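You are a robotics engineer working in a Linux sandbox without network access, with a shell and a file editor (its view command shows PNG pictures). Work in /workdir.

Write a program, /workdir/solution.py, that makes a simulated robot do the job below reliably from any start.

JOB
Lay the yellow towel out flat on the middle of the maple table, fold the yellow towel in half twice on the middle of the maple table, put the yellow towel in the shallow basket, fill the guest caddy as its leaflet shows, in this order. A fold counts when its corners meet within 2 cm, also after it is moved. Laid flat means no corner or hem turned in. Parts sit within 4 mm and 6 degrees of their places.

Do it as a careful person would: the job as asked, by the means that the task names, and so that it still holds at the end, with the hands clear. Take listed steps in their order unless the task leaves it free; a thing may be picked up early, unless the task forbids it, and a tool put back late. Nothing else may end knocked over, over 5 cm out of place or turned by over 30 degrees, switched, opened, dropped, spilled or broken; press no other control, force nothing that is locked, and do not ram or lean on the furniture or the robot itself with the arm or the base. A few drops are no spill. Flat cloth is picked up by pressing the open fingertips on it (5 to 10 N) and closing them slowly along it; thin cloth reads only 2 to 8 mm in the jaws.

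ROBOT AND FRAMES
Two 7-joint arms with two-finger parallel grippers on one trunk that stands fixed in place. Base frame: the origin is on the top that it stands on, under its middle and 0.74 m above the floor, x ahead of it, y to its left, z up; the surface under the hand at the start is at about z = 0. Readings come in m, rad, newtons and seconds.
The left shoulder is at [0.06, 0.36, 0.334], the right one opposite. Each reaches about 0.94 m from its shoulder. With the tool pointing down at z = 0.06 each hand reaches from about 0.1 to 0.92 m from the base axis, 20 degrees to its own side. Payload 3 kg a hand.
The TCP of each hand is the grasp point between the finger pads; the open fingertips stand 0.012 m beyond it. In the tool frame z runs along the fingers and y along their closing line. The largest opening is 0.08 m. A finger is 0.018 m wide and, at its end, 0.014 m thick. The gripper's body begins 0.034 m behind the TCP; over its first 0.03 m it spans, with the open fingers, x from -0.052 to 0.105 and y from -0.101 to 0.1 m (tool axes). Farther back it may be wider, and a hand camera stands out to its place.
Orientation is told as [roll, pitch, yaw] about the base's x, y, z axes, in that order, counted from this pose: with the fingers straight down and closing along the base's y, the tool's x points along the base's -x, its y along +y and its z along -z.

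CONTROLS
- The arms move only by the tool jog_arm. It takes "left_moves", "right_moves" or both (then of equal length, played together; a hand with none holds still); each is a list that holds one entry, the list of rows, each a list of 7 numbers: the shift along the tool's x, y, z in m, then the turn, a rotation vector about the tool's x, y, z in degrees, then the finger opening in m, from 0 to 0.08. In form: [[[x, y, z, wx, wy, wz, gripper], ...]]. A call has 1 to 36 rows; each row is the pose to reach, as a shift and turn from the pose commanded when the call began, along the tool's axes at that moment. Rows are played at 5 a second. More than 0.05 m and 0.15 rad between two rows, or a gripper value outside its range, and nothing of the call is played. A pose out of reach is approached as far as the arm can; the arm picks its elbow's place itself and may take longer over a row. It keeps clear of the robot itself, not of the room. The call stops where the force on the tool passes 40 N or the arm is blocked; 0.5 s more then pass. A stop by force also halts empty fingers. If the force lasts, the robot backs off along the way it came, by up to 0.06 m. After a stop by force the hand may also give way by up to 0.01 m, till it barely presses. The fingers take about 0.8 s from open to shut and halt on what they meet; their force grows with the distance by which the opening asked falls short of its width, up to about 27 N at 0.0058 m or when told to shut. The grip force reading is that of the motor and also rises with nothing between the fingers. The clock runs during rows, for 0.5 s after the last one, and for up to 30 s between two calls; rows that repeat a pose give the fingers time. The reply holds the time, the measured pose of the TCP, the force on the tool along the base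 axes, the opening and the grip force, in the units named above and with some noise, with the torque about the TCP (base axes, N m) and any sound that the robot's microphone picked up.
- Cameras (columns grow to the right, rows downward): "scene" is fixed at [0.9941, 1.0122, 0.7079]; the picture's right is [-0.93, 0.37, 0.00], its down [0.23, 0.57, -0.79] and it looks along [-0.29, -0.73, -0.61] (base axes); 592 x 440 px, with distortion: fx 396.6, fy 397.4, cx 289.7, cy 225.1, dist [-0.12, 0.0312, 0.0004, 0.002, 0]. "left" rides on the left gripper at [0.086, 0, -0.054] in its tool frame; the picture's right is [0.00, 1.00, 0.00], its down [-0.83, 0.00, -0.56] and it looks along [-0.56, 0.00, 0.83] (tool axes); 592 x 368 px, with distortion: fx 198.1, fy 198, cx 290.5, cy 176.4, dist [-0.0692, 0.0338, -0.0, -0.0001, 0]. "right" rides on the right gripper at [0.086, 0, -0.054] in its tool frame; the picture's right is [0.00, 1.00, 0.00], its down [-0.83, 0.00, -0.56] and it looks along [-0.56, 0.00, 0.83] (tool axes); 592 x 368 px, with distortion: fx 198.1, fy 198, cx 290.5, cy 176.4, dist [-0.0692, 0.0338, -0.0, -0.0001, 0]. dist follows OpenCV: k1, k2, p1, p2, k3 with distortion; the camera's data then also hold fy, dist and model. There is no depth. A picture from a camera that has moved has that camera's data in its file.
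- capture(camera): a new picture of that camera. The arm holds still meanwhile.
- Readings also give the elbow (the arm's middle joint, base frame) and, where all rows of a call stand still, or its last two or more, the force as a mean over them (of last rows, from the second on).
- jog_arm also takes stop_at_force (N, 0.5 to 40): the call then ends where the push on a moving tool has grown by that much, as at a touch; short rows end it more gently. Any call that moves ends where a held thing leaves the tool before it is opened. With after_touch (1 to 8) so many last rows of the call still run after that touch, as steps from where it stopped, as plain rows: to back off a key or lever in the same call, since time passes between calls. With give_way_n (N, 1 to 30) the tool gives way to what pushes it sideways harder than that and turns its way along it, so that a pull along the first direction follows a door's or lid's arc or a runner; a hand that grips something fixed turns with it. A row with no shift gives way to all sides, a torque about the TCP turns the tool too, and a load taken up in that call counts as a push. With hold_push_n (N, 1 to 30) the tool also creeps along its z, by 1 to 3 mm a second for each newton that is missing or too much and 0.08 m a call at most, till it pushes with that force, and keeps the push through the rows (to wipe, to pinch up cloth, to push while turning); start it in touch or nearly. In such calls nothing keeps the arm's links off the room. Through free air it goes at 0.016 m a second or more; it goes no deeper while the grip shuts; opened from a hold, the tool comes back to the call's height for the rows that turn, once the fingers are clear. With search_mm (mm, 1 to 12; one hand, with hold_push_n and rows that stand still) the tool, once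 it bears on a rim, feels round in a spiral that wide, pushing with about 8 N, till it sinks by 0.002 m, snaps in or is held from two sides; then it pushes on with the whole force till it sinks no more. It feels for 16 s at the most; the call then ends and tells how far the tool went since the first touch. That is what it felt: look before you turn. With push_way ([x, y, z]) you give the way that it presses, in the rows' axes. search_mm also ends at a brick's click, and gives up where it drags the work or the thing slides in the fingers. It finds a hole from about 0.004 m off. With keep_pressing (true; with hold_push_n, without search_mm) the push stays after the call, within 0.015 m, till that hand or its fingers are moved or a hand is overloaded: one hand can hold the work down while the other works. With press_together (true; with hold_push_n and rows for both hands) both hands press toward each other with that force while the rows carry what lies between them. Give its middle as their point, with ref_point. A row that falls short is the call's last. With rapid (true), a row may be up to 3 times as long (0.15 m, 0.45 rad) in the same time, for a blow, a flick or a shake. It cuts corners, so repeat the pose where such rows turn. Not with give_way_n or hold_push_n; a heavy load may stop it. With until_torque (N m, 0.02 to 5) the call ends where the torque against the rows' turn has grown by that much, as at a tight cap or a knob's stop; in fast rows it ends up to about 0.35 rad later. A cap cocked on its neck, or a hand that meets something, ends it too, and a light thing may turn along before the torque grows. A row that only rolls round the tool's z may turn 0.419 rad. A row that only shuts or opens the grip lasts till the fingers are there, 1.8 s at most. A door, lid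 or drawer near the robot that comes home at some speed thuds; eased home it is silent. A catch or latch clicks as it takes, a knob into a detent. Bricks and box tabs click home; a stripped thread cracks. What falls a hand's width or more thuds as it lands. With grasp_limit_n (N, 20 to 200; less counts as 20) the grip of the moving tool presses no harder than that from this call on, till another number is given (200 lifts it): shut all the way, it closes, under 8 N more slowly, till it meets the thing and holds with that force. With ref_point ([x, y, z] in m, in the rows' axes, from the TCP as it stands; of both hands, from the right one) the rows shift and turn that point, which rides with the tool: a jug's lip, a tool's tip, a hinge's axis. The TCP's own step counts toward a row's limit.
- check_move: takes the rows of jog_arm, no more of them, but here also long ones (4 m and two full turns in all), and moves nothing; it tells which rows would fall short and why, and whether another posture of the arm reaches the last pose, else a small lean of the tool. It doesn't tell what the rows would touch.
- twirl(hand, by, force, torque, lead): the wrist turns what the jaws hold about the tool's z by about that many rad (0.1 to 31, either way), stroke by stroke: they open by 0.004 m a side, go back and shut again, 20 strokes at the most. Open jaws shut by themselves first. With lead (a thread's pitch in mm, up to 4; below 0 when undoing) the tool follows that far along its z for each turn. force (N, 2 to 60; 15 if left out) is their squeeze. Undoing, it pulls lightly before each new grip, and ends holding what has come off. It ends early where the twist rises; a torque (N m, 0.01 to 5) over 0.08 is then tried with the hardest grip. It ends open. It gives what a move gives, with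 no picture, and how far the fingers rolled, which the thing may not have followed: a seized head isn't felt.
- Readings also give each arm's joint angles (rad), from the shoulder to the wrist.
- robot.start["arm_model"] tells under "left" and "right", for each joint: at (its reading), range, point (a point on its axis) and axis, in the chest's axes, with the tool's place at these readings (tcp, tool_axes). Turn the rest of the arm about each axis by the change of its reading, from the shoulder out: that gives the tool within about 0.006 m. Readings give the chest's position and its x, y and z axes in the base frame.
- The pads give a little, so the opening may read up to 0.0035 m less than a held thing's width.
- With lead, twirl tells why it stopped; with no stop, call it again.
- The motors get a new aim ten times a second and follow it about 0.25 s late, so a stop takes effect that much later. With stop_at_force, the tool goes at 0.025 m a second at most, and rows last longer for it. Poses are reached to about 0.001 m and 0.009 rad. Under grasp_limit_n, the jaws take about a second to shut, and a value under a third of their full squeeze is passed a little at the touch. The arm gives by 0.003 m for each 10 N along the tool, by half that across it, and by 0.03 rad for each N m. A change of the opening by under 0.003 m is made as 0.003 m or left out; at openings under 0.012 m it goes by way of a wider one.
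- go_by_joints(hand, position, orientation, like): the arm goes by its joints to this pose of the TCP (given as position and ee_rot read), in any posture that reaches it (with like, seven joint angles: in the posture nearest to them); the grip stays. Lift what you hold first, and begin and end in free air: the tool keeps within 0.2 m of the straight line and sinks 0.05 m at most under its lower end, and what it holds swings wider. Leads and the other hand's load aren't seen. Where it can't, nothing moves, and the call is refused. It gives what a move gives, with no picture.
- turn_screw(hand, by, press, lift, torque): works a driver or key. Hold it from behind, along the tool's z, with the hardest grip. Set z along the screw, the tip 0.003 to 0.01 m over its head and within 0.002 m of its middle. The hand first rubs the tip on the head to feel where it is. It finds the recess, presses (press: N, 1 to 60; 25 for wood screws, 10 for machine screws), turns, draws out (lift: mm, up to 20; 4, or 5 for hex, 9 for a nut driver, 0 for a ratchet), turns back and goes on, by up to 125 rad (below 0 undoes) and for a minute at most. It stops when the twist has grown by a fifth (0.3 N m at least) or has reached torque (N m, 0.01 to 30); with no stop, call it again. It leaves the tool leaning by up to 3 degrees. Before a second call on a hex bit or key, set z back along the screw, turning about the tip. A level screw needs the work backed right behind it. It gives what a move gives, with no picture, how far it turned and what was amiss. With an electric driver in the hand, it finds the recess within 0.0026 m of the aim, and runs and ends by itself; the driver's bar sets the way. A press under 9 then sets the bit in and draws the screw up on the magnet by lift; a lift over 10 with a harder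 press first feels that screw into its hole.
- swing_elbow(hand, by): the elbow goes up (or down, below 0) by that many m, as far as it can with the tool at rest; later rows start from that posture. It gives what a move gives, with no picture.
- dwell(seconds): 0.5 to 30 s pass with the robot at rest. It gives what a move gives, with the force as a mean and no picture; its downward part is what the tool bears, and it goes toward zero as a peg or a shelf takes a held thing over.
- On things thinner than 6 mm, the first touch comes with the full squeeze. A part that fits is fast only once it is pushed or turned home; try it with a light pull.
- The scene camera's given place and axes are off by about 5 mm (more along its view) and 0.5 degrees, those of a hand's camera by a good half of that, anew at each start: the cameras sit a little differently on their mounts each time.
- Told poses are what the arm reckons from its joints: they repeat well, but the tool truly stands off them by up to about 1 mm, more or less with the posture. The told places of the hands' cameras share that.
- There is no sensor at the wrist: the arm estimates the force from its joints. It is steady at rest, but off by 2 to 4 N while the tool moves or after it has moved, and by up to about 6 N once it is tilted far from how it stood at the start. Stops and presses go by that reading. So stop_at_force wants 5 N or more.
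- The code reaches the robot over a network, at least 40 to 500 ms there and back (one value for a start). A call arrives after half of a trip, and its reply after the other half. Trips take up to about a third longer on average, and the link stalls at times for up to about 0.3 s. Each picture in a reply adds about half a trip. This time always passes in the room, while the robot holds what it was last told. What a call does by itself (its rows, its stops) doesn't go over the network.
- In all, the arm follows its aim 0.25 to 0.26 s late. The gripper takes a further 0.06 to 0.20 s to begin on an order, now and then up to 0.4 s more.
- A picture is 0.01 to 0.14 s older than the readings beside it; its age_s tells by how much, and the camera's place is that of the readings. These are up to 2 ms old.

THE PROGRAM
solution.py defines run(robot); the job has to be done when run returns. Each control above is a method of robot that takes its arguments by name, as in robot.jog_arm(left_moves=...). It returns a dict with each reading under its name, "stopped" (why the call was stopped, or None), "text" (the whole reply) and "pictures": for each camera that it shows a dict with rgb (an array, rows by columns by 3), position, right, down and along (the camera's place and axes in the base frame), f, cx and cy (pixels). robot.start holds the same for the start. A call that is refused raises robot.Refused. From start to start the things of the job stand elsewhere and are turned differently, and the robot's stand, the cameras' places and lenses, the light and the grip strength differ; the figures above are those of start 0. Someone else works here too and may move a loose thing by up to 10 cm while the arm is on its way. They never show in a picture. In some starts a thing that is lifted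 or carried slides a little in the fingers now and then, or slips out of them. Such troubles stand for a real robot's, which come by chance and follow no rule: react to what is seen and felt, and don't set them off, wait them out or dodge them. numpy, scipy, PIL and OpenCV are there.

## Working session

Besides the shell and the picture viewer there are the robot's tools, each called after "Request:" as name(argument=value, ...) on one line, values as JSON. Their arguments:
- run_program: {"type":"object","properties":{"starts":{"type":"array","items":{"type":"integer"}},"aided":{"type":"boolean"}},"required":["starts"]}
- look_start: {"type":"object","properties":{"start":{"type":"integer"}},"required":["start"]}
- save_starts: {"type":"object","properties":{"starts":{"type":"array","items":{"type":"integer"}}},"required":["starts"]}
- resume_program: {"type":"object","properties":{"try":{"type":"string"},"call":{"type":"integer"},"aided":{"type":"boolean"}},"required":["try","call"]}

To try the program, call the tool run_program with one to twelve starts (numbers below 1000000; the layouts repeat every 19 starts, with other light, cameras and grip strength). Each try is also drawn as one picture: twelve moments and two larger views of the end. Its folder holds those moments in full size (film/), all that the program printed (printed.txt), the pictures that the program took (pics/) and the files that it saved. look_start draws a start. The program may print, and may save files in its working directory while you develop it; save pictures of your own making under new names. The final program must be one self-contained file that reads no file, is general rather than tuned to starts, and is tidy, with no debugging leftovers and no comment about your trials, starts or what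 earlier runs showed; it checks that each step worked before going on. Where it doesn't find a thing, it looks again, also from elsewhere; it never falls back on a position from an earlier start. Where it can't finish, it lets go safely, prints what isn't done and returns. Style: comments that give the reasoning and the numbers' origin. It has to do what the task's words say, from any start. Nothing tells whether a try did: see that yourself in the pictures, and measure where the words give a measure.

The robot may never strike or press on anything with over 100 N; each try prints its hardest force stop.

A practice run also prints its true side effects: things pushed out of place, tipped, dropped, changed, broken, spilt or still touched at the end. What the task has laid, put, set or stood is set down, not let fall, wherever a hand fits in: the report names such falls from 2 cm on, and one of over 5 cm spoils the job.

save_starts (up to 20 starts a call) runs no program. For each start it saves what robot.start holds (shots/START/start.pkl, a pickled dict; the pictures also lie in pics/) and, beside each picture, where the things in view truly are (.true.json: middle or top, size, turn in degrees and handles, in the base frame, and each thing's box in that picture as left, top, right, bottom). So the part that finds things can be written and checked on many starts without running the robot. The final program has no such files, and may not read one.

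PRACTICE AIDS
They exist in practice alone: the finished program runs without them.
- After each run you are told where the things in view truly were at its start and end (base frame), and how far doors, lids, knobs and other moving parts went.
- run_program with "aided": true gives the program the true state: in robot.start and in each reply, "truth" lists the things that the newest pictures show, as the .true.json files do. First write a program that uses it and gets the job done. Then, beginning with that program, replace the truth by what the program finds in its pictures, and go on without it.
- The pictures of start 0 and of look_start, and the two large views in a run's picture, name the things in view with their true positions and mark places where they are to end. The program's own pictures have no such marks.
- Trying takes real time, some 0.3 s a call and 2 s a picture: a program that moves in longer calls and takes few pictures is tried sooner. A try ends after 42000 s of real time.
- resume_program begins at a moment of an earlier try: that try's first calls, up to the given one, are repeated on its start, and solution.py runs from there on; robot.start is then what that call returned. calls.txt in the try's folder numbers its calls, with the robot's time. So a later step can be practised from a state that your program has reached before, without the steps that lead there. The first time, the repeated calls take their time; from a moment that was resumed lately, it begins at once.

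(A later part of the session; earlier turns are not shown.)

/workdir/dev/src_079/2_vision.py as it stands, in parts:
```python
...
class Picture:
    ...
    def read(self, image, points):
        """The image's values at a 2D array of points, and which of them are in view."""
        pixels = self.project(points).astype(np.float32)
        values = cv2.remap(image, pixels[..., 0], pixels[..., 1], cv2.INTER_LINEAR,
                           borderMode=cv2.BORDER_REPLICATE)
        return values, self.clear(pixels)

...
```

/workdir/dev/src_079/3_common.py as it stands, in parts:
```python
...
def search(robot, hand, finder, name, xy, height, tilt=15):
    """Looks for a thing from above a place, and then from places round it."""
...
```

```bash
cd /workdir; cat > dev/t41.py <<'E'
import glob,re,numpy as np,json
known={'078_start2000':(-22,23),'078_start2001':(-22,23),'078_start2002':(-22,23),'078_start2011':(-22,23),'078_start2007':(-8,18),'078_start2009':(-8,18),'078_start2010':(-8,18),
'079_start2013':(-20,20.6),'079_start2014':(-9,18.4),'079_start2015':(-3,15.6),'079_start2016':(-5,17.5),'079_start2017':(-8,11.4),'079_start2018':(-13,16.3),'079_start2022':(-10,17.1),'079_start2024':(-22,23.1),'079_start2030':(-7,15)}
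rows=[]
for r in sorted(glob.glob('runs/07[4-9]_start*')):
    L=open(r+'/log.txt').read().split('\n'); n=r[5:]
    idx=[i for i,l in enumerate(L) if l.startswith('smooth')]
    if not idx: continue
    last=idx[-1]; c1=max(i for i,l in enumerate(L[:last]) if l.startswith('check 1'))
    seg=L[c1:last+3]
    num=lambda l:[float(x) for x in re.findall(r'-?\d+\.?\d*',l)]
    e1=num(seg[0]); c2=[num(l) for l in seg if l.startswith('check 2')]; c4=[num(l) for l in seg if l.startswith('check 4')]; sm=[num(l) for l in seg if l.startswith('smooth')]
    S=[l for l in seg if l.startswith('S ') and 'out' in l]
    if S:
        v=num(S[-1]); A,D=v[0],v[3]; gap=float(re.search(r'gap (\d+)',S[-1]).group(1)); al=v[4:8]; A0=num(S[0])[0]
    elif n in known: A,gap=known[n]; D=np.nan; al=[];A0=np.nan
    else: continue
    b=e1[2]+c2[-1][1]; e4=c4[0][2]+sum(c[2] for c in c4[1:])
    rows.append((n,A,D,gap,b,e4,c4[-1][-1],sm[0][1],sm[-1][1],sm[-1][2],sm[-1][-1],len(sm),al,A0))
rows.sort(key=lambda r:r[5]+r[8])
print('run A D gap | b e4 ledgeT | wider0 wider W flaw ledgeB n along A0')
for r in rows: print(r[0],'%4.0f %4.0f %4.0f | %5.1f %4.1f %3.0f | %5.1f %5.1f W%5.1f f%3.0f l%3.0f n%d'%(*r[1:9],r[5]+r[8],*r[9:12]),[int(x) for x in r[12]],r[13])
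E
python3 dev/t41.py
```

```text
run A D gap | b e4 ledgeT | wider0 wider W flaw ledgeB n along A0
074_start1111  -18   -5   18 |   8.5  3.5   2 | -25.9 -21.6 W-18.1 f 11 l  3 n3 [5, 0, 0, 3] -18.0
074_start1102   -4  -14   15 |   9.0  4.9  10 | -27.4 -18.9 W-14.0 f 14 l 17 n3 [3, -1, 1, 6] -8.0
075_start1209  -12   -8   20 |  11.2  2.9  12 | -21.6 -16.3 W-13.4 f 17 l 18 n3 [3, -1, 1, 8] -13.0
077_start1407   -5  -15   18 |   2.5  2.1   9 |  -1.8 -11.9 W -9.8 f 12 l 17 n2 [1, -1, 1, 9] -12.0
075_start1207   -2  -16   27 |  12.6  5.6  14 | -21.7 -14.7 W -9.1 f 13 l 18 n2 [-20, 3, -3, 3] -7.0
076_start1307   41    5   58 |   8.3  5.2   2 | -26.3 -13.2 W -8.0 f 27 l 36 n2 [-35, -2, 2, 10] -15.0
076_start1309   -7  -14   18 |   8.8  4.7   9 | -31.6 -12.4 W -7.7 f 12 l 18 n2 [4, -1, 1, 11] -11.0
074_start1105   -3  -16   20 |  11.2  4.1   7 | -11.0 -11.7 W -7.6 f  9 l 17 n3 [-2, -2, 2, 10] -11.0
079_start2016   -5  nan   18 |   7.0  5.9  11 | -20.7 -12.8 W -6.9 f 12 l 17 n3 [] nan
075_start1206   -1  -19   43 |  14.0  0.7  14 | -17.8  -7.3 W -6.6 f 18 l 19 n2 [-22, -7, 7, 17] -7.0
075_start1202  -23  -17   27 |   7.9  4.2  12 |  -9.8  -9.8 W -5.6 f 17 l 18 n1 [-5, -6, 6, 15] -22.0
074_start1109   -4  -18   22 |   9.2  4.6   9 |  -9.4  -9.7 W -5.1 f 11 l 20 n6 [-1, -1, 1, 12] -12.0
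074_start1106  -11  -18   21 |   8.0  8.1  14 | -30.6 -13.0 W -4.9 f 13 l 19 n6 [0, 1, -1, 7] -15.0
076_start1303  -19   -2   21 |  13.6  2.6   1 | -26.0  -7.3 W -4.7 f 10 l  3 n2 [8, 0, 0, 2] -16.0
074_start1103   -4  -17   22 |  10.8  5.5  13 | -19.4 -10.0 W -4.5 f  8 l 18 n3 [2, -2, 2, 12] -13.0
075_start1204  -19  -16   32 |   5.7  8.0  14 | -12.1 -12.1 W -4.1 f 11 l 17 n1 [-6, -9, 9, 18] -19.0
076_start1306   -5  -16   20 |   8.6  2.8   9 | -22.6  -6.8 W -4.0 f 14 l 15 n2 [6, -1, 1, 11] -12.0
078_start2010   -8  nan   18 |  11.3  4.1   4 |  -7.8  -7.8 W -3.7 f 11 l 17 n1 [] nan
078_start2009   -8  nan   18 |   6.4  5.9  13 |  -8.4  -8.4 W -2.5 f 11 l 16 n1 [] nan
077_start1410   -5  -15   21 |   8.4  4.8   7 |  -3.6  -6.0 W -1.2 f 12 l 17 n2 [2, -2, 2, 13] -10.0
076_start1302    1  -15   22 |   5.5  6.6   4 | -20.1  -7.7 W -1.1 f 12 l 14 n2 [-4, -1, 1, 12] -10.0
074_start1117  -14  -14   17 |   4.5  4.0   5 | -10.4  -5.0 W -1.0 f 13 l 16 n2 [-6, 0, 0, 8] -14.0
077_start1411   -5  -16   18 |   7.7  4.6   4 |  -1.6  -5.5 W -0.9 f 15 l 17 n2 [5, 1, -1, 6] -16.0
077_start1405   -8  -15   18 |   7.4  5.1  11 |  -9.0  -5.7 W -0.6 f 14 l 17 n2 [3, -2, 2, 9] -10.0
079_start2015   -3  nan   16 |   9.6  3.9   5 |  -4.4  -4.4 W -0.5 f 12 l 16 n1 [] nan
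076_start1308   -9  -18   22 |  11.0  7.0  15 | -31.9  -7.2 W -0.2 f 12 l 18 n2 [0, 0, 0, 12] -14.0
077_start1404   -6  -16   22 |  11.3  7.8  10 |  -3.3  -7.5 W  0.3 f 15 l 17 n2 [-1, 2, -2, 13] -16.0
079_start2014   -9  nan   18 |   8.2  4.3   8 |  -3.7  -3.7 W  0.6 f  9 l 15 n1 [] nan
078_start2007   -8  nan   18 |  10.3  5.1   7 |  -3.3  -3.3 W  1.8 f 11 l 17 n1 [] nan
076_start1312  -22  -13   23 |  12.5  3.0   1 | -10.7  -1.2 W  1.8 f  9 l 16 n2 [8, 0, 0, 0] -16.0
079_start2024  -22  nan   23 |   7.8  6.1  12 |  -3.4  -3.4 W  2.7 f 16 l 17 n1 [] nan
079_start2030   -7  nan   15 |   6.2  5.6   5 |  -2.6  -2.6 W  3.0 f 11 l 17 n1 [] nan
079_start2017   -8  nan   11 |   9.2  1.5   4 |   1.8   1.8 W  3.3 f 12 l  3 n1 [] nan
074_start1113  -14  -15   18 |   8.2  4.0  11 | -19.8  -0.4 W  3.6 f 14 l 18 n2 [5, -2, 2, 9] -11.0
079_start2022  -10  nan   17 |   4.3  3.4   3 |   0.2   0.2 W  3.6 f 14 l 14 n1 [] nan
078_start2000  -22  nan   23 |  13.2  5.5   8 | -15.5  -1.2 W  4.3 f 12 l 17 n2 [] nan
077_start1403  -24  -14   28 |   9.1  7.3  11 |  -2.1  -2.7 W  4.6 f 16 l 17 n2 [11, 0, 0, 11] -12.0
077_start1406  -24  -11   25 |   3.0  4.6   2 |   1.3   0.9 W  5.5 f 11 l 13 n2 [5, -2, 2, 6] -15.0
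079_start2018  -13  nan   16 |  11.5  2.7   3 |   2.9   2.9 W  5.6 f 11 l 15 n1 [] nan
074_start1118  -25  -15   28 |  10.9  5.0   7 |   0.9   0.9 W  5.9 f 22 l 17 n1 [7, 0, 0, 8] -17.0
077_start1409  -22  -15   24 |  10.7  6.6  12 |  -4.4  -0.6 W  6.0 f 21 l 18 n2 [9, -1, 1, 8] -16.0
078_start2002  -22  nan   23 |   3.8  5.8  10 |   0.8   0.8 W  6.6 f 13 l 15 n1 [] nan
077_start1408   -4  -15   17 |   3.8 15.7  15 |  -5.9  -7.9 W  7.8 f 21 l 17 n2 [-2, 1, -1, 6] -11.0
076_start1304  -12  -14   16 |   6.7  5.2   4 | -10.6   3.0 W  8.2 f 13 l 14 n2 [-3, 0, 0, 8] -13.0
076_start1311  -16  -14   18 |   9.5  5.6   7 | -21.2   2.6 W  8.2 f 11 l 15 n2 [5, 3, -3, 8] -8.0
078_start2001  -22  nan   23 |   9.1  4.5   7 |   4.0   4.0 W  8.5 f 13 l 15 n1 [] nan
079_start2013  -20  nan   21 |   4.4  6.8   8 |   2.1   2.1 W  8.9 f 11 l 16 n1 [] nan
076_start1301  -14  -15   20 |   8.6  4.4   4 | -22.8   5.6 W 10.0 f 11 l 18 n2 [4, 0, 0, 12] -13.0
078_start2011  -22  nan   23 |   7.5  7.0   9 |   3.0   3.0 W 10.0 f 13 l 16 n1 [] nan
```

```bash
cd /workdir; for s in 2012 2025 2027 2030 2017; do echo "== $s"; grep -E "^look|Trouble|by hem|hangs|^check|^smooth|taut|pinched" runs/079_start$s/log.txt | cut -c1-95 | awk -v s=$s 'BEGIN{p=(s==2017||s==2027||s==2030)} /^smooth/{p=1} p' | head -60; done | cut -c1-80 | head -230
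```

```text
== 2012
smooth [3.3,2.0] 38.08 [-3.1,8.1] ledge 16
Trouble: the towel's corners no longer meet. 
look t=420/817 a0.25 214x146@494,423,150 f36
look t=424/821 a0.25 216x146@494,432,150 f38
smooth [3.7,1.3] 37.04 [-0.4,5.0] ledge 15
Trouble: the towel's corners no longer meet. 
Trouble: the towel's corners no longer meet. 
look t=434/829 a0.26 220x150@493,424,149 f38
 pinched m0 [521.3,408.6,33.8,19.5,-117.1]
look t=494/954 a0.17 156x129@548,140,61 f23
 pinched m1 [609.7,167.5,28.4,12.2,19.3]
 hangs 0.28
look t=532/1068 a0.24 203x139@553,337,47 f26
 pinched m1 [535.2,261.0,25.5,7.3,-89.9]
 hangs 0.3336
look t=571/1149 a0.43 283x209@530,295,120 f100
 pinched m1 [523.2,156.6,18.3,7.3,-103.2]
 hangs 0.311
look t=610/1261 a0.37 310x147@554,279,98 f51
 pinched m1 [560.2,138.2,18.8,7.3,-93.7]
 hangs 0.3372
look t=648/1356 a0.38 281x202@528,297,118 f115
 pinched m1 [522.7,152.6,17.0,7.0,-86.8]
 hangs 0.3071
look t=686/1444 a0.37 284x152@559,243,107 f29
Trouble: no corner of the towel was caught. 
look t=687/1445 a0.37 284x152@559,243,107 f29
 pinched m1 [553.9,121.1,18.6,7.3,-111.1]
 hangs 0.3305
look t=726/1526 a0.34 303x156@538,300,102 f74
 pinched m1 [507.0,168.3,17.8,8.3,-119.5]
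 hangs 0.2807
look t=761/1613 a0.35 289x146@548,267,104 f40
 pinched m1 [540.0,142.5,20.2,7.8,-109.7]
 hangs 0.3403
look t=800/1712 a0.36 313x142@549,276,88 f63
 pinched m1 [526.4,149.9,18.0,7.0,-87.3]
 hangs 0.4056
look t=840/1807 a0.37 321x153@566,269,91 f65
 pinched m1 [579.9,144.0,18.7,6.2,-115.1]
 hangs 0.4306
 pinched m1 [596.0,150.8,17.2,0.0,68.8]
Trouble: a pinch came up empty. 
 pinched m2 [609.9,155.2,18.4,8.3,-51.5]
 taut 0.3206 0.4274 0.4306 0 0.0078
Trouble: the towel slid out of the fingers. 
look t=933/1989 a0.31 229x169@564,125,64 f57
 pinched m1 [532.9,51.2,17.5,6.2,-67.5]
 hangs 0.4627
 pinched m1 [557.1,130.8,16.2,6.2,149.2]
 taut 0.3527 0.462 0.4627 0.0039 0.0044
look t=1001/2187 a0.60 493x184@593,190,90 f106
 pinched m1 [527.2,284.9,16.0,5.5,-187.9]
Trouble: stopped in row 3 (left hand): the held thing left the tool; the command
look t=1028/2223 a0.60 490x184@592,196,89 f112
 pinched m2 [531.0,270.6,18.1,5.7,37.0]
 hangs 0.4395
 pinched m1 [605.5,186.1,17.7,6.0,125.1]
 taut 0.3295 0.4157 0.4395 0.0055 0.0057
look t=1092/2343 a0.60 443x176@605,176,92 f90
== 2025
smooth [3.1,-3.4] 10.87 [7.3,13.1] ledge 22
Trouble: the towel's corners no longer meet. 
look t=557/1110 a0.26 211x140@486,633,178 f11
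look t=562/1113 a0.26 215x140@481,644,178 f11
smooth [3.2,-3.5] 10.83 [8.0,13.4] ledge 22
Trouble: the towel's corners no longer meet. 
Trouble: the towel's corners no longer meet. 
look t=571/1121 a0.27 217x144@484,634,178 f11
 pinched m0 [483.6,634.9,36.6,16.2,-89.2]
look t=629/1259 a0.21 174x144@544,235,176 f28
 pinched m1 [603.1,271.3,29.0,9.0,37.2]
 hangs 0.28
look t=668/1349 a0.27 224x151@561,400,64 f52
 pinched m1 [568.7,307.2,19.8,6.6,-68.9]
 hangs 0.28
look t=704/1471 a0.28 229x141@573,393,68 f31
 pinched m1 [574.7,297.2,25.6,6.7,-78.8]
 hangs 0.3309
look t=740/1560 a0.39 276x185@533,353,132 f91
 pinched m1 [565.7,226.6,17.2,0.0,-81.5]
Trouble: a pinch came up empty. 
look t=759/1592 a0.39 275x188@531,352,132 f94
 pinched m2 [567.7,229.9,18.2,5.6,-189.5]
 hangs 0.4428
 pinched m1 [595.9,222.3,16.5,4.5,93.6]
 taut 0.3328 0.443 0.4428 0.003 0.0042
look t=819/1727 a0.55 459x193@590,277,93 f126
 by hem 0.5524 False
 pinched m1 [657.0,473.5,20.4,5.1,4.4] [683.5,81.3,15.7,4.2,4.3]
 taut 0.3 0.3898 0.39 0.0048 0.004
look t=853/1823 a0.61 353x280@661,262,59 f173
 pinched m1 [495.4,197.5,16.2,0.0,-168.1]
Trouble: a pinch came up empty. 
look t=875/1850 a0.61 361x265@655,269,60 f158
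 pinched m2 [499.3,178.3,15.8,5.8,58.7]
 hangs 0.4982
Trouble: no tip of the towel is within reach. 
Trouble: no tip of the towel is within reach. 
Trouble: no tip of the towel is within reach. 
Trouble: no tip of the towel is within reach. 
Trouble: no tip of the towel is within reach. 
look t=925/1952 a0.28 205x167@625,249,73 f34
 pinched m1 [555.1,190.7,23.1,5.0,-147.3]
 hangs 0.4431
 pinched m1 [499.5,210.1,18.6,5.8,107.0]
 taut 0.3331 0.4118 0.4431 0.0046 0.0051
look t=987/2152 a0.69 422x239@637,287,109 f114
 by hem 0.6873 True
 pinched m1 [487.4,417.1,16.2,0.0,19.3] [596.7,94.1,16.1,4.5,19.3]
Trouble: a pinch came up empty. 
look t=1009/2191 a0.67 416x243@639,284,108 f114
 by hem 0.6746 True
 pinched m2 [497.2,395.9,16.1,4.2,18.3] [592.4,100.7,15.5,4.2,19.0]
 taut 0.27 0.3056 0.39 0.0042 0.0038
look t=1038/2248 a0.65 415x182@577,296,90 f27
 pinched m1 [648.1,126.1,20.5,8.2,-37.9]
 hangs 0.4671
 pinched m1 [585.4,280.0,23.2,6.7,59.6]
 taut 0.3571 0.3704 0.4671 0.0045 0.0046
look t=1098/2388 a0.49 427x129@621,255,93 f44
== 2027
look t=59/58 a0.30 210x175@545,184,83 f38
 pinched m1 [525.1,267.4,19.0,5.6,-59.3]
 hangs 0.4622
 pinched m1 [519.2,149.7,19.7,8.6,39.7]
 taut 0.3522 0.4208 0.4622 0.0052 0.0077
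look t=125/225 a0.63 461x168@642,209,92 f94
 by hem 0.628 True
 pinched m1 [525.1,299.9,16.5,7.3,29.1] [683.0,12.0,16.3,6.0,29.2]
 taut 0.2872 0.3211 0.39 0.0055 0.0041
look t=162/314 a0.80 408x221@602,219,88 f24
 by hem 0.7955 True
 pinched m1 [519.8,388.1,15.6,0.0,-0.7] [515.6,54.1,15.5,4.5,-0.3]
Trouble: a pinch came up empty. 
look t=184/348 a0.78 406x220@604,216,89 f18
 by hem 0.7843 True
 pinched m2 [522.3,369.5,16.0,7.7,-0.6] [518.5,57.1,15.6,6.6,-0.4]
 taut 0.2725 0.3057 0.39 0.0063 0.006
look t=221/422 a1.01 409x280@594,219,90 f14
look t=223/424 a1.01 411x282@594,219,90 f15
look t=228/428 a1.01 411x280@589,224,90 f15
check 1 [2.7,9.1] 14.7 [0.592,0.222] 89.59 ledge False
 pinched m1 [713.3,218.3,16.7,6.4,-181.0] [473.2,223.7,16.6,6.7,-0.8]
look t=271/516 a0.52 283x209@629,190,91 f14
look t=280/523 a0.52 283x207@625,194,91 f13
check 2 [1.9,2.6] 13.21 [0.627,0.192] 90.92 ledge 11
Trouble: the towel's corners do not meet. 
look t=284/527 a0.52 283x209@629,189,91 f14
look t=290/531 a0.52 283x207@625,194,91 f14
check 2 [1.8,2.7] 13.66 [0.627,0.192] 90.99 ledge 10
Trouble: the towel's corners do not meet. 
look t=297/536 a0.52 282x209@629,189,91 f14
look t=302/540 a0.52 283x207@625,194,91 f13
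check 2 [1.7,2.6] 13.21 [0.627,0.192] 90.92 ledge 11
Trouble: the towel's corners do not meet. 
Trouble: the towel's corners do not meet. 
look t=306/544 a0.54 286x212@630,188,91 f14
 pinched m1 [553.7,73.2,18.6,6.8,-132.3]
 hangs 0.3294
look t=347/626 a0.38 271x212@544,301,117 f109
 pinched m1 [525.6,172.3,18.9,7.4,-105.6]
 hangs 0.4187
look t=386/709 a0.35 371x124@550,270,83 f60
 pinched m1 [518.5,108.0,17.5,5.8,-118.7]
 hangs 0.4472
 pinched m1 [532.2,140.9,17.0,6.7,64.7]
 taut 0.3372 0.4454 0.4472 0.0027 0.0034
look t=452/855 a0.51 435x135@626,208,90 f85
 by hem 0.5097 True
 pinched m1 [576.0,335.9,16.1,5.9,18.2] [671.0,18.7,18.0,7.2,18.0]
 taut 0.2946 0.3401 0.39 0.0059 0.0064
look t=490/948 a0.87 410x242@596,221,89 f14
 by hem 0.8718 True
 pinched m1 [505.8,389.2,15.9,7.4,-1.8] [493.0,61.3,15.8,6.4,-1.4]
 taut 0.2889 0.3219 0.39 0.0044 0.006
look t=530/1031 a1.01 408x283@600,212,89 f16
 by hem 1.013 False
 pinched m1 [716.4,379.2,15.8,7.0,-0.7] [717.7,46.8,15.6,7.7,-0.1]
 taut 0.2923 0.3243 0.39 0.0062 0.0065
look t=565/1106 a1.00 413x279@562,213,90 f24
 by hem 1 True
== 2030
look t=66/58 a0.29 207x159@545,279,71 f50
 pinched m1 [524.8,367.7,19.2,6.3,-63.7]
 hangs 0.4734
 pinched m1 [516.3,262.2,18.6,2.7,71.0]
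 taut 0.3634 0.4398 0.4734 0.0055 0.0023
look t=129/230 a0.61 452x175@628,303,88 f82
 by hem 0.6063 True
 pinched m1 [545.9,373.6,16.9,4.6,27.9] [683.1,96.6,18.8,4.4,29.4]
 taut 0.269 0.3054 0.39 0.0044 0.0042
look t=162/311 a0.81 419x213@574,285,89 f23
 by hem 0.8066 True
 pinched m1 [489.3,454.7,16.0,4.8,-2.4] [479.0,124.8,16.0,4.2,-1.9]
 taut 0.2895 0.321 0.39 0.0044 0.0042
look t=197/375 a0.96 404x274@589,302,92 f30
 by hem 0.9642 False
 pinched m1 [699.2,469.8,17.4,4.2,2.1] [704.2,137.3,17.6,3.8,32.6]
 taut 0.2919 0.3272 0.39 0.0042 0.0038
look t=228/438 a1.00 413x275@570,310,90 f8
look t=230/440 a1.01 414x276@570,310,90 f8
look t=236/445 a1.01 414x276@568,314,90 f7
check 1 [6.3,4.4] 7.691 [0.569,0.312] 89.95 ledge False
 pinched m1 [688.3,308.3,17.1,4.4,-181.0] [452.2,313.3,16.7,4.2,-0.8]
look t=277/526 a0.51 280x207@622,272,91 f15
look t=282/530 a0.51 281x206@621,275,90 f14
check 2 [4.1,-0.6] 14.17 [0.621,0.273] 90.62 ledge 12
Trouble: the towel's corners do not meet. 
look t=288/534 a0.51 280x207@622,272,91 f14
look t=293/538 a0.51 281x206@621,275,91 f14
check 2 [4.2,-0.7] 14.19 [0.621,0.273] 90.63 ledge 13
Trouble: the towel's corners do not meet. 
look t=299/542 a0.51 280x207@621,272,91 f14
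look t=304/547 a0.51 281x206@621,275,90 f13
check 2 [4.1,-0.8] 13.85 [0.621,0.273] 90.56 ledge 12
Trouble: the towel's corners do not meet. 
Trouble: the towel's corners do not meet. 
look t=312/552 a0.53 284x210@622,271,91 f15
 pinched m1 [547.3,158.6,18.5,5.0,-132.9]
 hangs 0.3313
look t=349/636 a0.35 275x182@543,394,117 f92
 pinched m1 [532.1,257.3,19.8,5.0,-91.3]
 hangs 0.4709
 pinched m1 [509.9,267.7,17.8,4.6,108.6]
 taut 0.3609 0.4489 0.4709 0.0034 0.0044
look t=412/771 a0.60 460x184@597,292,90 f107
 by hem 0.6037 True
 pinched m1 [499.8,359.9,16.4,4.2,31.3] [666.3,80.1,17.3,6.3,31.6]
```

```bash
cd /workdir; cat > dev/t42.py <<'E'
import glob,re,numpy as np,json
rows=[]
for r in sorted(glob.glob('runs/07[0-7]_start*')):
    try: L=open(r+'/log.txt').read().split('\n')
    except: continue
    for i,l in enumerate(L):
        if not l.startswith('check 1'): continue
        m=re.search(r'(\[\[.*\]\])',L[i-1])
        if not m: continue
        C=np.array(json.loads(m.group(1)),float)[:,:2]
        seg=L[i+1:i+12]
        p=[s for s in seg[:3] if 'pinched' in s]
        g=[s for s in seg if 'GAP2' in s]
        if not p or not g or any('Trouble' in s for s in seg[:4]): continue
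        P=[np.array(json.loads(x)) for x in re.findall(r'\[[^\]]*\]',p[0])]
        if len(P)<2: continue
        C2=np.array(json.loads(re.search(r'(\[\[.*\]\])',g[0]).group(1)),float)
        G=[json.loads(x) for x in re.findall(r'\[[^\]]*\]',g[0].split('GAP2')[1])]
        # true midline
        o=np.argsort(C[:,1]); lo,hi=C[o[:2]],C[o[2:]]; lo=lo[np.argsort(lo[:,0])]; hi=hi[np.argsort(hi[:,0])]
        mid=(lo+hi)/2
        side=1 if P[0][0]>P[1][0] else -1
        offs=[]
        for q in sorted(P,key=lambda q:q[0]):
            t=(q[0]-mid[0,0])/(mid[1,0]-mid[0,0]); offs.append(-side*(q[1]-(mid[0,1]+t*(mid[1,1]-mid[0,1]))))
        d=np.linalg.norm(C2[:,None,:2]-C2[:,:2],axis=-1)
        pairs=min(((0,1),(2,3)),((0,3),(1,2)),key=lambda p:max(d[p[0]],d[p[1]]))
        ys=[C2[list(p),1].mean() for p in pairs]; G=[G[k] for k in np.argsort(ys)][::side]
        S=[s for s in L[i:i+60] if s.startswith('S start')]
        rows.append((np.mean(offs),r[5:],side,np.round(offs,1),[q[3] for q in sorted(P,key=lambda q:q[0])],G,re.sub(r'\| z.*','',S[0][8:]) if S else ''))
for r in sorted(rows,key=lambda r:r[0]): print('%.1f'%r[0],*r[1:])
E
python3 dev/t42.py
```

```text
-4.4 072_start901 1 [-7.1 -1.6] [np.float64(6.3), np.float64(4.0)] [[7, 4], [6, 1]] 
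-3.1 070_start705 1 [-5.9 -0.4] [np.float64(6.8), np.float64(6.0)] [[5, 2], [1, 3]] out -20  -1   1  -6 | along   3   1  -1   7 
-2.1 070_start704 1 [-2.3 -1.8] [np.float64(4.2), np.float64(4.2)] [[2, -1], [9, 0]] 
-1.7 070_start701 1 [-2.8 -0.6] [np.float64(7.3), np.float64(4.2)] [[4, -2], [4, -1]] out -14  -3   3   0 | along   4   1  -1   8 
-1.6 072_start911 1 [-1.8 -1.3] [np.float64(6.2), np.float64(3.8)] [[3, -1], [10, 1]] out -24   0   0   1 | along  11   1  -1   5 
-1.5 072_start908 -1 [-3.1  0.2] [np.float64(4.3), np.float64(6.9)] [[4, 1], [2, -2]] out -16  -2   2  -2 | along   6   0   0   8 
-1.5 072_start900 1 [-4.7  1.8] [np.float64(6.1), np.float64(7.2)] [[4, 0], [5, 0]] 
-1.4 070_start706 1 [-1.9 -0.9] [np.float64(5.9), np.float64(6.2)] [[3, -1], [3, 1]] out -25  -2   2  -4 | along  13   2  -2   5 
-1.2 072_start906 1 [-2.  -0.5] [np.float64(6.3), np.float64(7.3)] [[2, -1], [7, -1]] 
-1.1 073_start1009 1 [-3.   0.7] [np.float64(4.2), np.float64(6.5)] [[4, 1], [2, 3]] out -20  -1   1  -5 | along   5  -3   3   9 
-1.0 072_start910 1 [-1.4 -0.7] [np.float64(4.2), np.float64(3.9)] [[2, -1], [10, -2]] out -11  -7   7   8 | along   3   0   0   2 
-1.0 072_start906 1 [-1.7 -0.3] [np.float64(4.5), np.float64(6.7)] [[3, 3], [1, 0]] 
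-1.0 072_start905 1 [-3.1  1.1] [np.float64(6.3), np.float64(6.3)] [[2, 1], [1, 2]] out -15   1  -1 -11 | along   5   0   0   9 
-1.0 070_start700 1 [-1.6 -0.3] [np.float64(4.4), np.float64(4.4)] [[2, -1], [8, -2]] out -14  -3   3   1 | along   5   0   0   6 
-0.9 070_start708 1 [-1.9  0.1] [np.float64(6.8), np.float64(6.4)] [[7, -1], [3, 1]] out -15  -3   3  -5 | along   7   2  -2   8 
-0.7 073_start1006 1 [-2.8  1.4] [np.float64(5.0), np.float64(3.9)] [[0, -3], [5, -1]] out -18  -2   2  -3 | along   2  -1   1   6 
-0.7 072_start904 1 [-0.8 -0.5] [np.float64(5.7), np.float64(4.2)] [[0, -4], [8, -2]] 
-0.6 073_start1008 1 [-2.7  1.4] [np.float64(4.1), np.float64(4.1)] [[6, 0], [3, -2]] out -13  -3   3  -2 | along   4  -1   1   9 
-0.6 071_start806 1 [-1.  -0.1] [np.float64(7.3), np.float64(7.0)] [[4, 0], [3, 3]] out -17  -1   1  -8 | along   6   0   0   9 
-0.5 073_start1007 1 [-1.3  0.3] [np.float64(6.8), np.float64(7.3)] [[2, -3], [8, -2]] out -18  -2   2  -1 | along   7   0   0   8 
-0.5 073_start1011 1 [-0.9 -0. ] [np.float64(5.3), np.float64(5.9)] [[4, -2], [5, 0]] out -12  -8   8   7 | along   5   1  -1   6 
-0.4 072_start907 1 [-1.1  0.3] [np.float64(6.6), np.float64(6.3)] [[2, 1], [0, 1]] out -18  -1   1   1 | along   4   0   0   4 
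-0.3 077_start1402 -1 [-1.3  0.7] [np.float64(4.2), np.float64(6.6)] [[1, 2], [7, -1]] 
-0.2 071_start811 1 [-0.9  0.5] [np.float64(6.7), np.float64(6.1)] [[3, 2], [1, 2]] out -17  -1   1 -11 | along   4   0   0   9 
-0.2 076_start1307 -1 [-2.4  2. ] [np.float64(5.9), np.float64(5.9)] [[3, 1], [3, 1]] out -15  -3   3  -1 | along   2  -1   1   7 
-0.1 070_start710 1 [-1.1  0.9] [np.float64(4.0), np.float64(4.0)] [[8, 2], [3, 0]] 
-0.0 073_start1007 1 [-1.   0.9] [np.float64(7.5), np.float64(7.7)] [[5, -1], [7, -1]] out -16   0   0   1 | along   6   0   0   8 
0.0 073_start1013 1 [-0.7  0.8] [np.float64(6.6), np.float64(6.0)] [[9, 2], [3, 2]] out -13  -3   3  -1 | along   4   1  -1   6 
0.1 070_start707 1 [ 0.5 -0.3] [np.float64(7.6), np.float64(7.1)] [[7, 0], [5, 1]] 
0.1 071_start800 1 [-0.2  0.5] [np.float64(4.4), np.float64(6.4)] [[4, 1], [0, 2]] out -16  -1   1  -9 | along   5   1  -1   9 
0.1 072_start903 1 [-0.1  0.4] [np.float64(6.2), np.float64(6.1)] [[3, 0], [0, 1]] out -17   0   0   2 | along   4   0   0   3 
0.2 077_start1411 1 [-4.1  4.5] [np.float64(6.0), np.float64(6.0)] [[2, 0], [4, 2]] out -16  -3   3  -1 | along   6  -1   1   3 
0.2 077_start1406 1 [-2.4  2.9] [np.float64(4.0), np.float64(5.7)] [[3, 2], [0, 3]] out -15  -1   1  -1 | along   4   0   0   6 
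0.3 073_start1001 1 [-1.4  2. ] [np.float64(6.4), np.float64(6.8)] [[3, 0], [7, 1]] out -16  -4   4   1 | along   7   1  -1   5 
0.5 070_start709 1 [-0.  1.] [np.float64(4.7), np.float64(4.7)] [[3, -2], [6, -3]] out -10  -1   1   2 | along   2  -1   1   4 
0.5 073_start1003 -1 [0.3 0.7] [np.float64(6.4), np.float64(6.1)] [[7, -1], [2, 0]] out -12  -3   3   1 | along  -1   0   0   7 
0.5 072_start909 1 [-0.7  1.7] [np.float64(7.5), np.float64(7.3)] [[7, 0], [3, 2]] out -13  -2   2 -10 | along   5  -1   1  14 
0.5 076_start1306 1 [-1.1  2.1] [np.float64(4.2), np.float64(7.6)] [[3, 1], [2, 2]] out -12   0   0 -13 | along   5   0   0  13 
0.5 072_start909 1 [-0.3  1.4] [np.float64(6.7), np.float64(7.7)] [[1, 2], [3, 3]] 
0.6 076_start1311 1 [-1.3  2.6] [np.float64(4.0), np.float64(5.9)] [[8, 0], [3, 2]] out  -8  -2   2  -3 | along   4   1  -1   5 
0.8 070_start718 -1 [0.  1.5] [np.float64(5.6), np.float64(5.4)] [[3, 3], [2, 2]] out -15  -3   3  -5 | along   3   1  -1   6 
1.1 073_start1018 1 [2.  0.1] [np.float64(4.3), np.float64(4.7)] [[3, -2], [4, -1]] out -28   0   0  -2 | along  11  -1   1   8 
1.1 076_start1301 1 [0.  2.2] [np.float64(7.4), np.float64(7.6)] [[5, 0], [2, 0]] out -13   0   0  -7 | along   5   0   0   6 
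1.1 074_start1111 1 [1.  1.2] [np.float64(4.3), np.float64(4.0)] [[2, 0], [2, 3]] out -18  -1   1   0 | along   6   0   0   4 
1.1 071_start809 1 [0.4 1.8] [np.float64(4.3), np.float64(4.3)] [[3, 0], [1, 0]] out -16   0   0 -14 | along   2   1  -1   6 
1.1 076_start1303 1 [-1.3  3.5] [np.float64(4.3), np.float64(5.3)] [[2, 3], [1, 3]] out -16  -1   1   0 | along   5   1  -1   5 
1.2 071_start807 1 [0.7 1.6] [np.float64(4.1), np.float64(6.3)] [[2, 1], [1, -1]] out -18  -2   2  -4 | along   7   3  -3   5 
1.2 077_start1403 1 [-1.6  4. ] [np.float64(6.5), np.float64(6.8)] [[5, 2], [0, 4]] out -12   0   0 -11 | along   5  -1   1  13 
1.2 076_start1304 1 [-0.   2.4] [np.float64(6.7), np.float64(6.1)] [[2, -1], [3, -1]] out -13  -3   3  -4 | along   3   0   0   2 
1.2 074_start1102 1 [-1.7  4.1] [np.float64(4.3), np.float64(4.3)] [[4, 4], [0, 4]] out  -8   0   0 -12 | along   0  -2   2  11 
1.2 073_start1002 1 [-1.7  4.1] [np.float64(4.2), np.float64(4.2)] [[9, 2], [3, 0]] out -16  -2   2  -6 | along   4   0   0  12 
1.3 077_start1400 1 [-3.6  6.2] [np.float64(9.3), np.float64(6.4)] [[12, 2], [1, 5]] 
1.4 076_start1312 1 [-1.2  4. ] [np.float64(6.4), np.float64(6.1)] [[3, 3], [0, 0]] out -16   0   0  -2 | along   4   0   0   5 
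1.4 074_start1105 1 [-2.3  5.1] [np.float64(7.0), np.float64(7.0)] [[4, 4], [-1, 4]] out -11  -1   1 -10 | along  -1  -1   1  10 
1.4 077_start1408 1 [-0.5  3.3] [np.float64(5.9), np.float64(4.1)] [[2, 3], [0, 5]] out -11  -3   3 -14 | along  -2   3  -3   8 
1.4 071_start803 1 [0.9 2. ] [np.float64(4.2), np.float64(6.2)] [[8, 2], [2, 1]] out -20  -4   4 -13 | along   9   1  -1  12 
1.5 071_start803 1 [1.7 1.3] [np.float64(4.2), np.float64(4.2)] [[3, 3], [1, 3]] 
1.5 071_start802 1 [0.1 3. ] [np.float64(7.0), np.float64(8.3)] [[3, 4], [1, 3]] 
1.6 074_start1103 1 [-0.7  3.9] [np.float64(5.6), np.float64(6.5)] [[2, 4], [1, 3]] out -13  -4   4 -16 | along   3   0   0  10 
1.6 073_start1012 1 [1.6 1.6] [np.float64(6.5), np.float64(6.7)] [[1, 0], [4, -2]] out -14  -4   4  -2 | along   3  -1   1   7 
1.6 071_start810 1 [1.3 2. ] [np.float64(4.2), np.float64(4.2)] [[4, 0], [3, -1]] out -13  -3   3  -7 | along   1   1  -1   7 
1.8 077_start1409 1 [0.1 3.4] [np.float64(5.2), np.float64(4.1)] [[1, 3], [1, 4]] out -16   0   0 -15 | along   6   0   0  12 
1.8 071_start808 1 [0.6 3. ] [np.float64(7.1), np.float64(8.3)] [[2, 2], [0, 2]] out -18  -1   1 -12 | along   7   1  -1  10 
1.9 071_start802 1 [0.2 3.7] [np.float64(7.7), np.float64(7.7)] [[7, 2], [1, 1]] out -16  -4   4  -7 | along   4   1  -1   7 
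2.1 077_start1410 1 [-0.5  4.7] [np.float64(7.0), np.float64(7.0)] [[5, 2], [2, 2]] out -10   0   0  -9 | along   3  -1   1  12 
2.3 074_start1106 1 [0.4 4.2] [np.float64(4.1), np.float64(7.0)] [[6, 7], [4, 5]] out -15  -3   3 -14 | along   8   1  -1  11 
2.3 074_start1113 1 [-0.2  4.8] [np.float64(5.9), np.float64(7.7)] [[2, 3], [-1, 4]] out -11  -1   1 -13 | along   4  -1   1  11 
2.4 071_start801 1 [3.4 1.3] [np.float64(6.2), np.float64(6.9)] [[2, 1], [2, 1]] out -16  -3   3  -7 | along   5   1  -1   8 
2.5 074_start1118 1 [-0.3  5.3] [np.float64(7.3), np.float64(4.3)] [[3, 1], [1, 1]] out -17   0   0 -10 | along   7   0   0  10 
2.6 076_start1308 1 [1.  4.3] [np.float64(4.4), np.float64(4.4)] [[3, 5], [0, 3]] out -14  -3   3 -15 | along   6   0   0  12 
2.7 071_start804 1 [-0.8  6.1] [np.float64(6.2), np.float64(5.6)] [[6, 24], [-35, 21]] 
2.7 076_start1309 1 [-0.   5.4] [np.float64(4.2), np.float64(6.3)] [[5, 5], [1, 2]] out -11  -1   1 -11 | along   3  -1   1  12 
2.7 077_start1404 1 [2.2 3.2] [np.float64(7.0), np.float64(7.0)] [[9, 2], [3, 1]] out -16  -2   2 -12 | along   9   1  -1  12 
2.8 077_start1405 1 [0.5 5.1] [np.float64(6.6), np.float64(7.1)] [[1, 2], [-1, 2]] out -10  -1   1 -13 | along   1  -1   1  11 
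2.8 073_start1005 1 [1.5 4.1] [np.float64(6.1), np.float64(7.4)] [[3, 4], [1, 4]] out -12  -2   2  -6 | along   1   1  -1   1 
2.9 071_start804 1 [ 6.4 -0.7] [np.float64(5.9), np.float64(6.5)] [[-1, -2], [6, -1]] 
2.9 074_start1117 -1 [1.9 3.9] [np.float64(6.4), np.float64(6.1)] [[1, 0], [2, -2]] out -14   0   0  -6 | along   5  -1   1   8 
3.0 074_start1109 1 [1.7 4.3] [np.float64(4.2), np.float64(4.3)] [[0, -1], [3, 1]] out -12   0   0 -10 | along   4  -2   2  12 
3.1 076_start1302 1 [1.7 4.5] [np.float64(4.2), np.float64(7.1)] [[8, 2], [2, 3]] out -10  -4   4  -1 | along   2   1  -1   9 
3.5 077_start1407 1 [0.3 6.6] [np.float64(4.4), np.float64(6.2)] [[3, 4], [1, 4]] out -12  -1   1 -13 | along   2  -1   1  12 
3.7 077_start1401 1 [-2.6  9.9] [np.float64(5.9), np.float64(6.2)] [[-41, -48], [0, 0]] 
3.7 075_start1204 1 [-0.3  7.7] [np.float64(6.1), np.float64(7.0)] [[5, 6], [-12, 7]] out -19  -2   2 -16 | along  -8  -8   8  19 
4.0 075_start1202 1 [1.4 6.6] [np.float64(7.3), np.float64(7.0)] [[4, 17], [18, -19]] out -22  -4   4 -14 | along  -1  -7   7  16 
4.1 075_start1209 1 [0.2 7.9] [np.float64(7.4), np.float64(4.3)] [[7, 14], [0, 0]] out -13  -7   7  -7 | along  -3   0   0   5 
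4.5 075_start1201 1 [0.4 8.6] [np.float64(4.2), np.float64(7.5)] [[6, 26], [28, -26]] 
5.2 075_start1200 1 [3.1 7.4] [np.float64(6.4), np.float64(6.2)] [[3, 7], [-12, 7]] 
5.4 075_start1206 1 [2.  8.8] [np.float64(7.2), np.float64(7.2)] [[3, 15], [0, 0]] out  -7  -8   8 -12 | along -20  -5   5  12 
5.6 075_start1207 1 [ 0.6 10.6] [np.float64(6.7), np.float64(6.1)] [[2, 13], [-19, 14]] out  -7  -6   6 -12 | along -23   1  -1   4 
5.9 075_start1203 1 [2.8 9.1] [np.float64(7.9), np.float64(12.9)] [[3, 12], [-9, 12]] 
6.0 071_start805 1 [10.3  1.7] [np.float64(4.2), np.float64(6.1)] [[3, 4], [3, 2]] out -18  -1   1 -10 | along   7   2  -2   6 
6.3 075_start1205 1 [ 2.  10.7] [np.float64(6.1), np.float64(5.8)] [[7, 25], [32, -27]] 
6.4 075_start1216 1 [ 2.2 10.6] [np.float64(6.1), np.float64(5.8)] [[5, 24], [31, -24]] 
6.4 075_start1205 1 [ 2.7 10.2] [np.float64(4.2), np.float64(2.9)] [[5, 10], [0, 0]] 
6.7 075_start1200 1 [ 2.7 10.8] [np.float64(7.3), np.float64(7.5)] [[4, 19], [-26, 18]] 
7.0 075_start1212 -1 [ 2.9 11.1] [np.float64(7.3), np.float64(6.5)] [[5, -20], [26, 26]] 
7.5 075_start1214 1 [ 4. 11.] [np.float64(5.5), np.float64(5.0)] [[2, 18], [23, -15]] 
8.0 075_start1216 1 [ 4.8 11.3] [np.float64(6.7), np.float64(6.7)] [[1, 30], [33, -28]] 
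8.5 075_start1214 1 [ 4.5 12.6] [np.float64(6.0), np.float64(5.7)] [[2, 15], [-20, 16]] 
```

```bash
cd /workdir; python3 - <<'E'
import glob,json,numpy as np
from PIL import Image
fs=sorted(glob.glob('runs/079_start2012/pics/*.png'))
fs=[f for f in fs if 'scene' not in f]
print(len(fs),[f.split('/')[-1][:-4] for f in fs])
E
grep -c . runs/079_start2012/calls.txt; grep -n capture runs/079_start2012/calls.txt | sed -n 20,60p | cut -c1-70; nproc
```

```text
72 ['000_left', '000_right', '003_left', '006_left', '007_left', '009_left', '012_right', '014_right', '017_left', '019_left', '036_left', '039_left', '051_right', '055_right', '072_left', '088_left', '107_left', '109_left', '113_left', '131_left', '136_left', '152_left', '155_left', '159_left', '172_left', '174_left', '177_left', '193_left', '205_left', '209_left', '211_left', '214_left', '217_left', '219_left', '223_left', '226_left', '229_left', '244_left', '246_left', '258_left', '260_left', '271_right', '278_left', '290_right', '296_left', '308_right', '314_left', '326_right', '332_left', '344_right', '350_left', '352_left', '364_right', '370_left', '382_right', '388_left', '400_right', '406_left', '418_right', '424_left', '435_right', '439_right', '447_right', '468_left', '478_right', '481_right', '495_left', '508_left', '517_right', '520_right', '535_left', '551_left']
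499
121:121 288.6 s capture
124:124 294.1 s capture
127:127 299.8 s capture
139:139 324.9 s capture
141:141 328.9 s capture
144:144 334.0 s capture
158:158 370.7 s capture
169:169 397.3 s capture
172:172 402.5 s capture
174:174 406.4 s capture
177:177 412.7 s capture
180:180 417.4 s capture
182:182 420.0 s capture
185:185 424.6 s capture
188:188 429.2 s capture
191:191 434.4 s capture
205:205 464.9 s capture
207:207 467.5 s capture
218:218 489.6 s capture
220:220 494.1 s capture
230:230 514.2 s capture
236:236 532.7 s capture
247:247 558.6 s capture
253:253 571.2 s capture
264:264 598.0 s capture
270:270 610.3 s capture
281:281 636.4 s capture
287:287 648.7 s capture
298:298 673.8 s capture
304:304 686.2 s capture
306:306 687.7 s capture
317:317 713.7 s capture
323:323 726.6 s capture
334:334 748.5 s capture
340:340 761.2 s capture
351:351 787.4 s capture
357:357 800.2 s capture
368:368 827.9 s capture
374:374 840.6 s capture
385:385 866.7 s capture
388:388 874.6 s capture
2
```

```bash
cd /workdir; python3 - <<'E'
from PIL import Image, ImageDraw
n=['226_left','260_left','271_right','278_left','290_right','296_left','308_right','314_left','326_right','332_left','344_right','350_left','364_right','370_left','388_left','406_left']
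W,H=400,240
M=Image.new('RGB',(W*4,H*4))
for i,k in enumerate(n):
    im=Image.open(f'runs/079_start2012/pics/{k}.png').convert('RGB').crop((96,0,496,240)); ImageDraw.Draw(im).text((4,4),k,fill=(255,0,0)); M.paste(im,(W*(i%4),H*(i//4)))
M.save('v/m2012.png')
E
```

```text
(no output)
```

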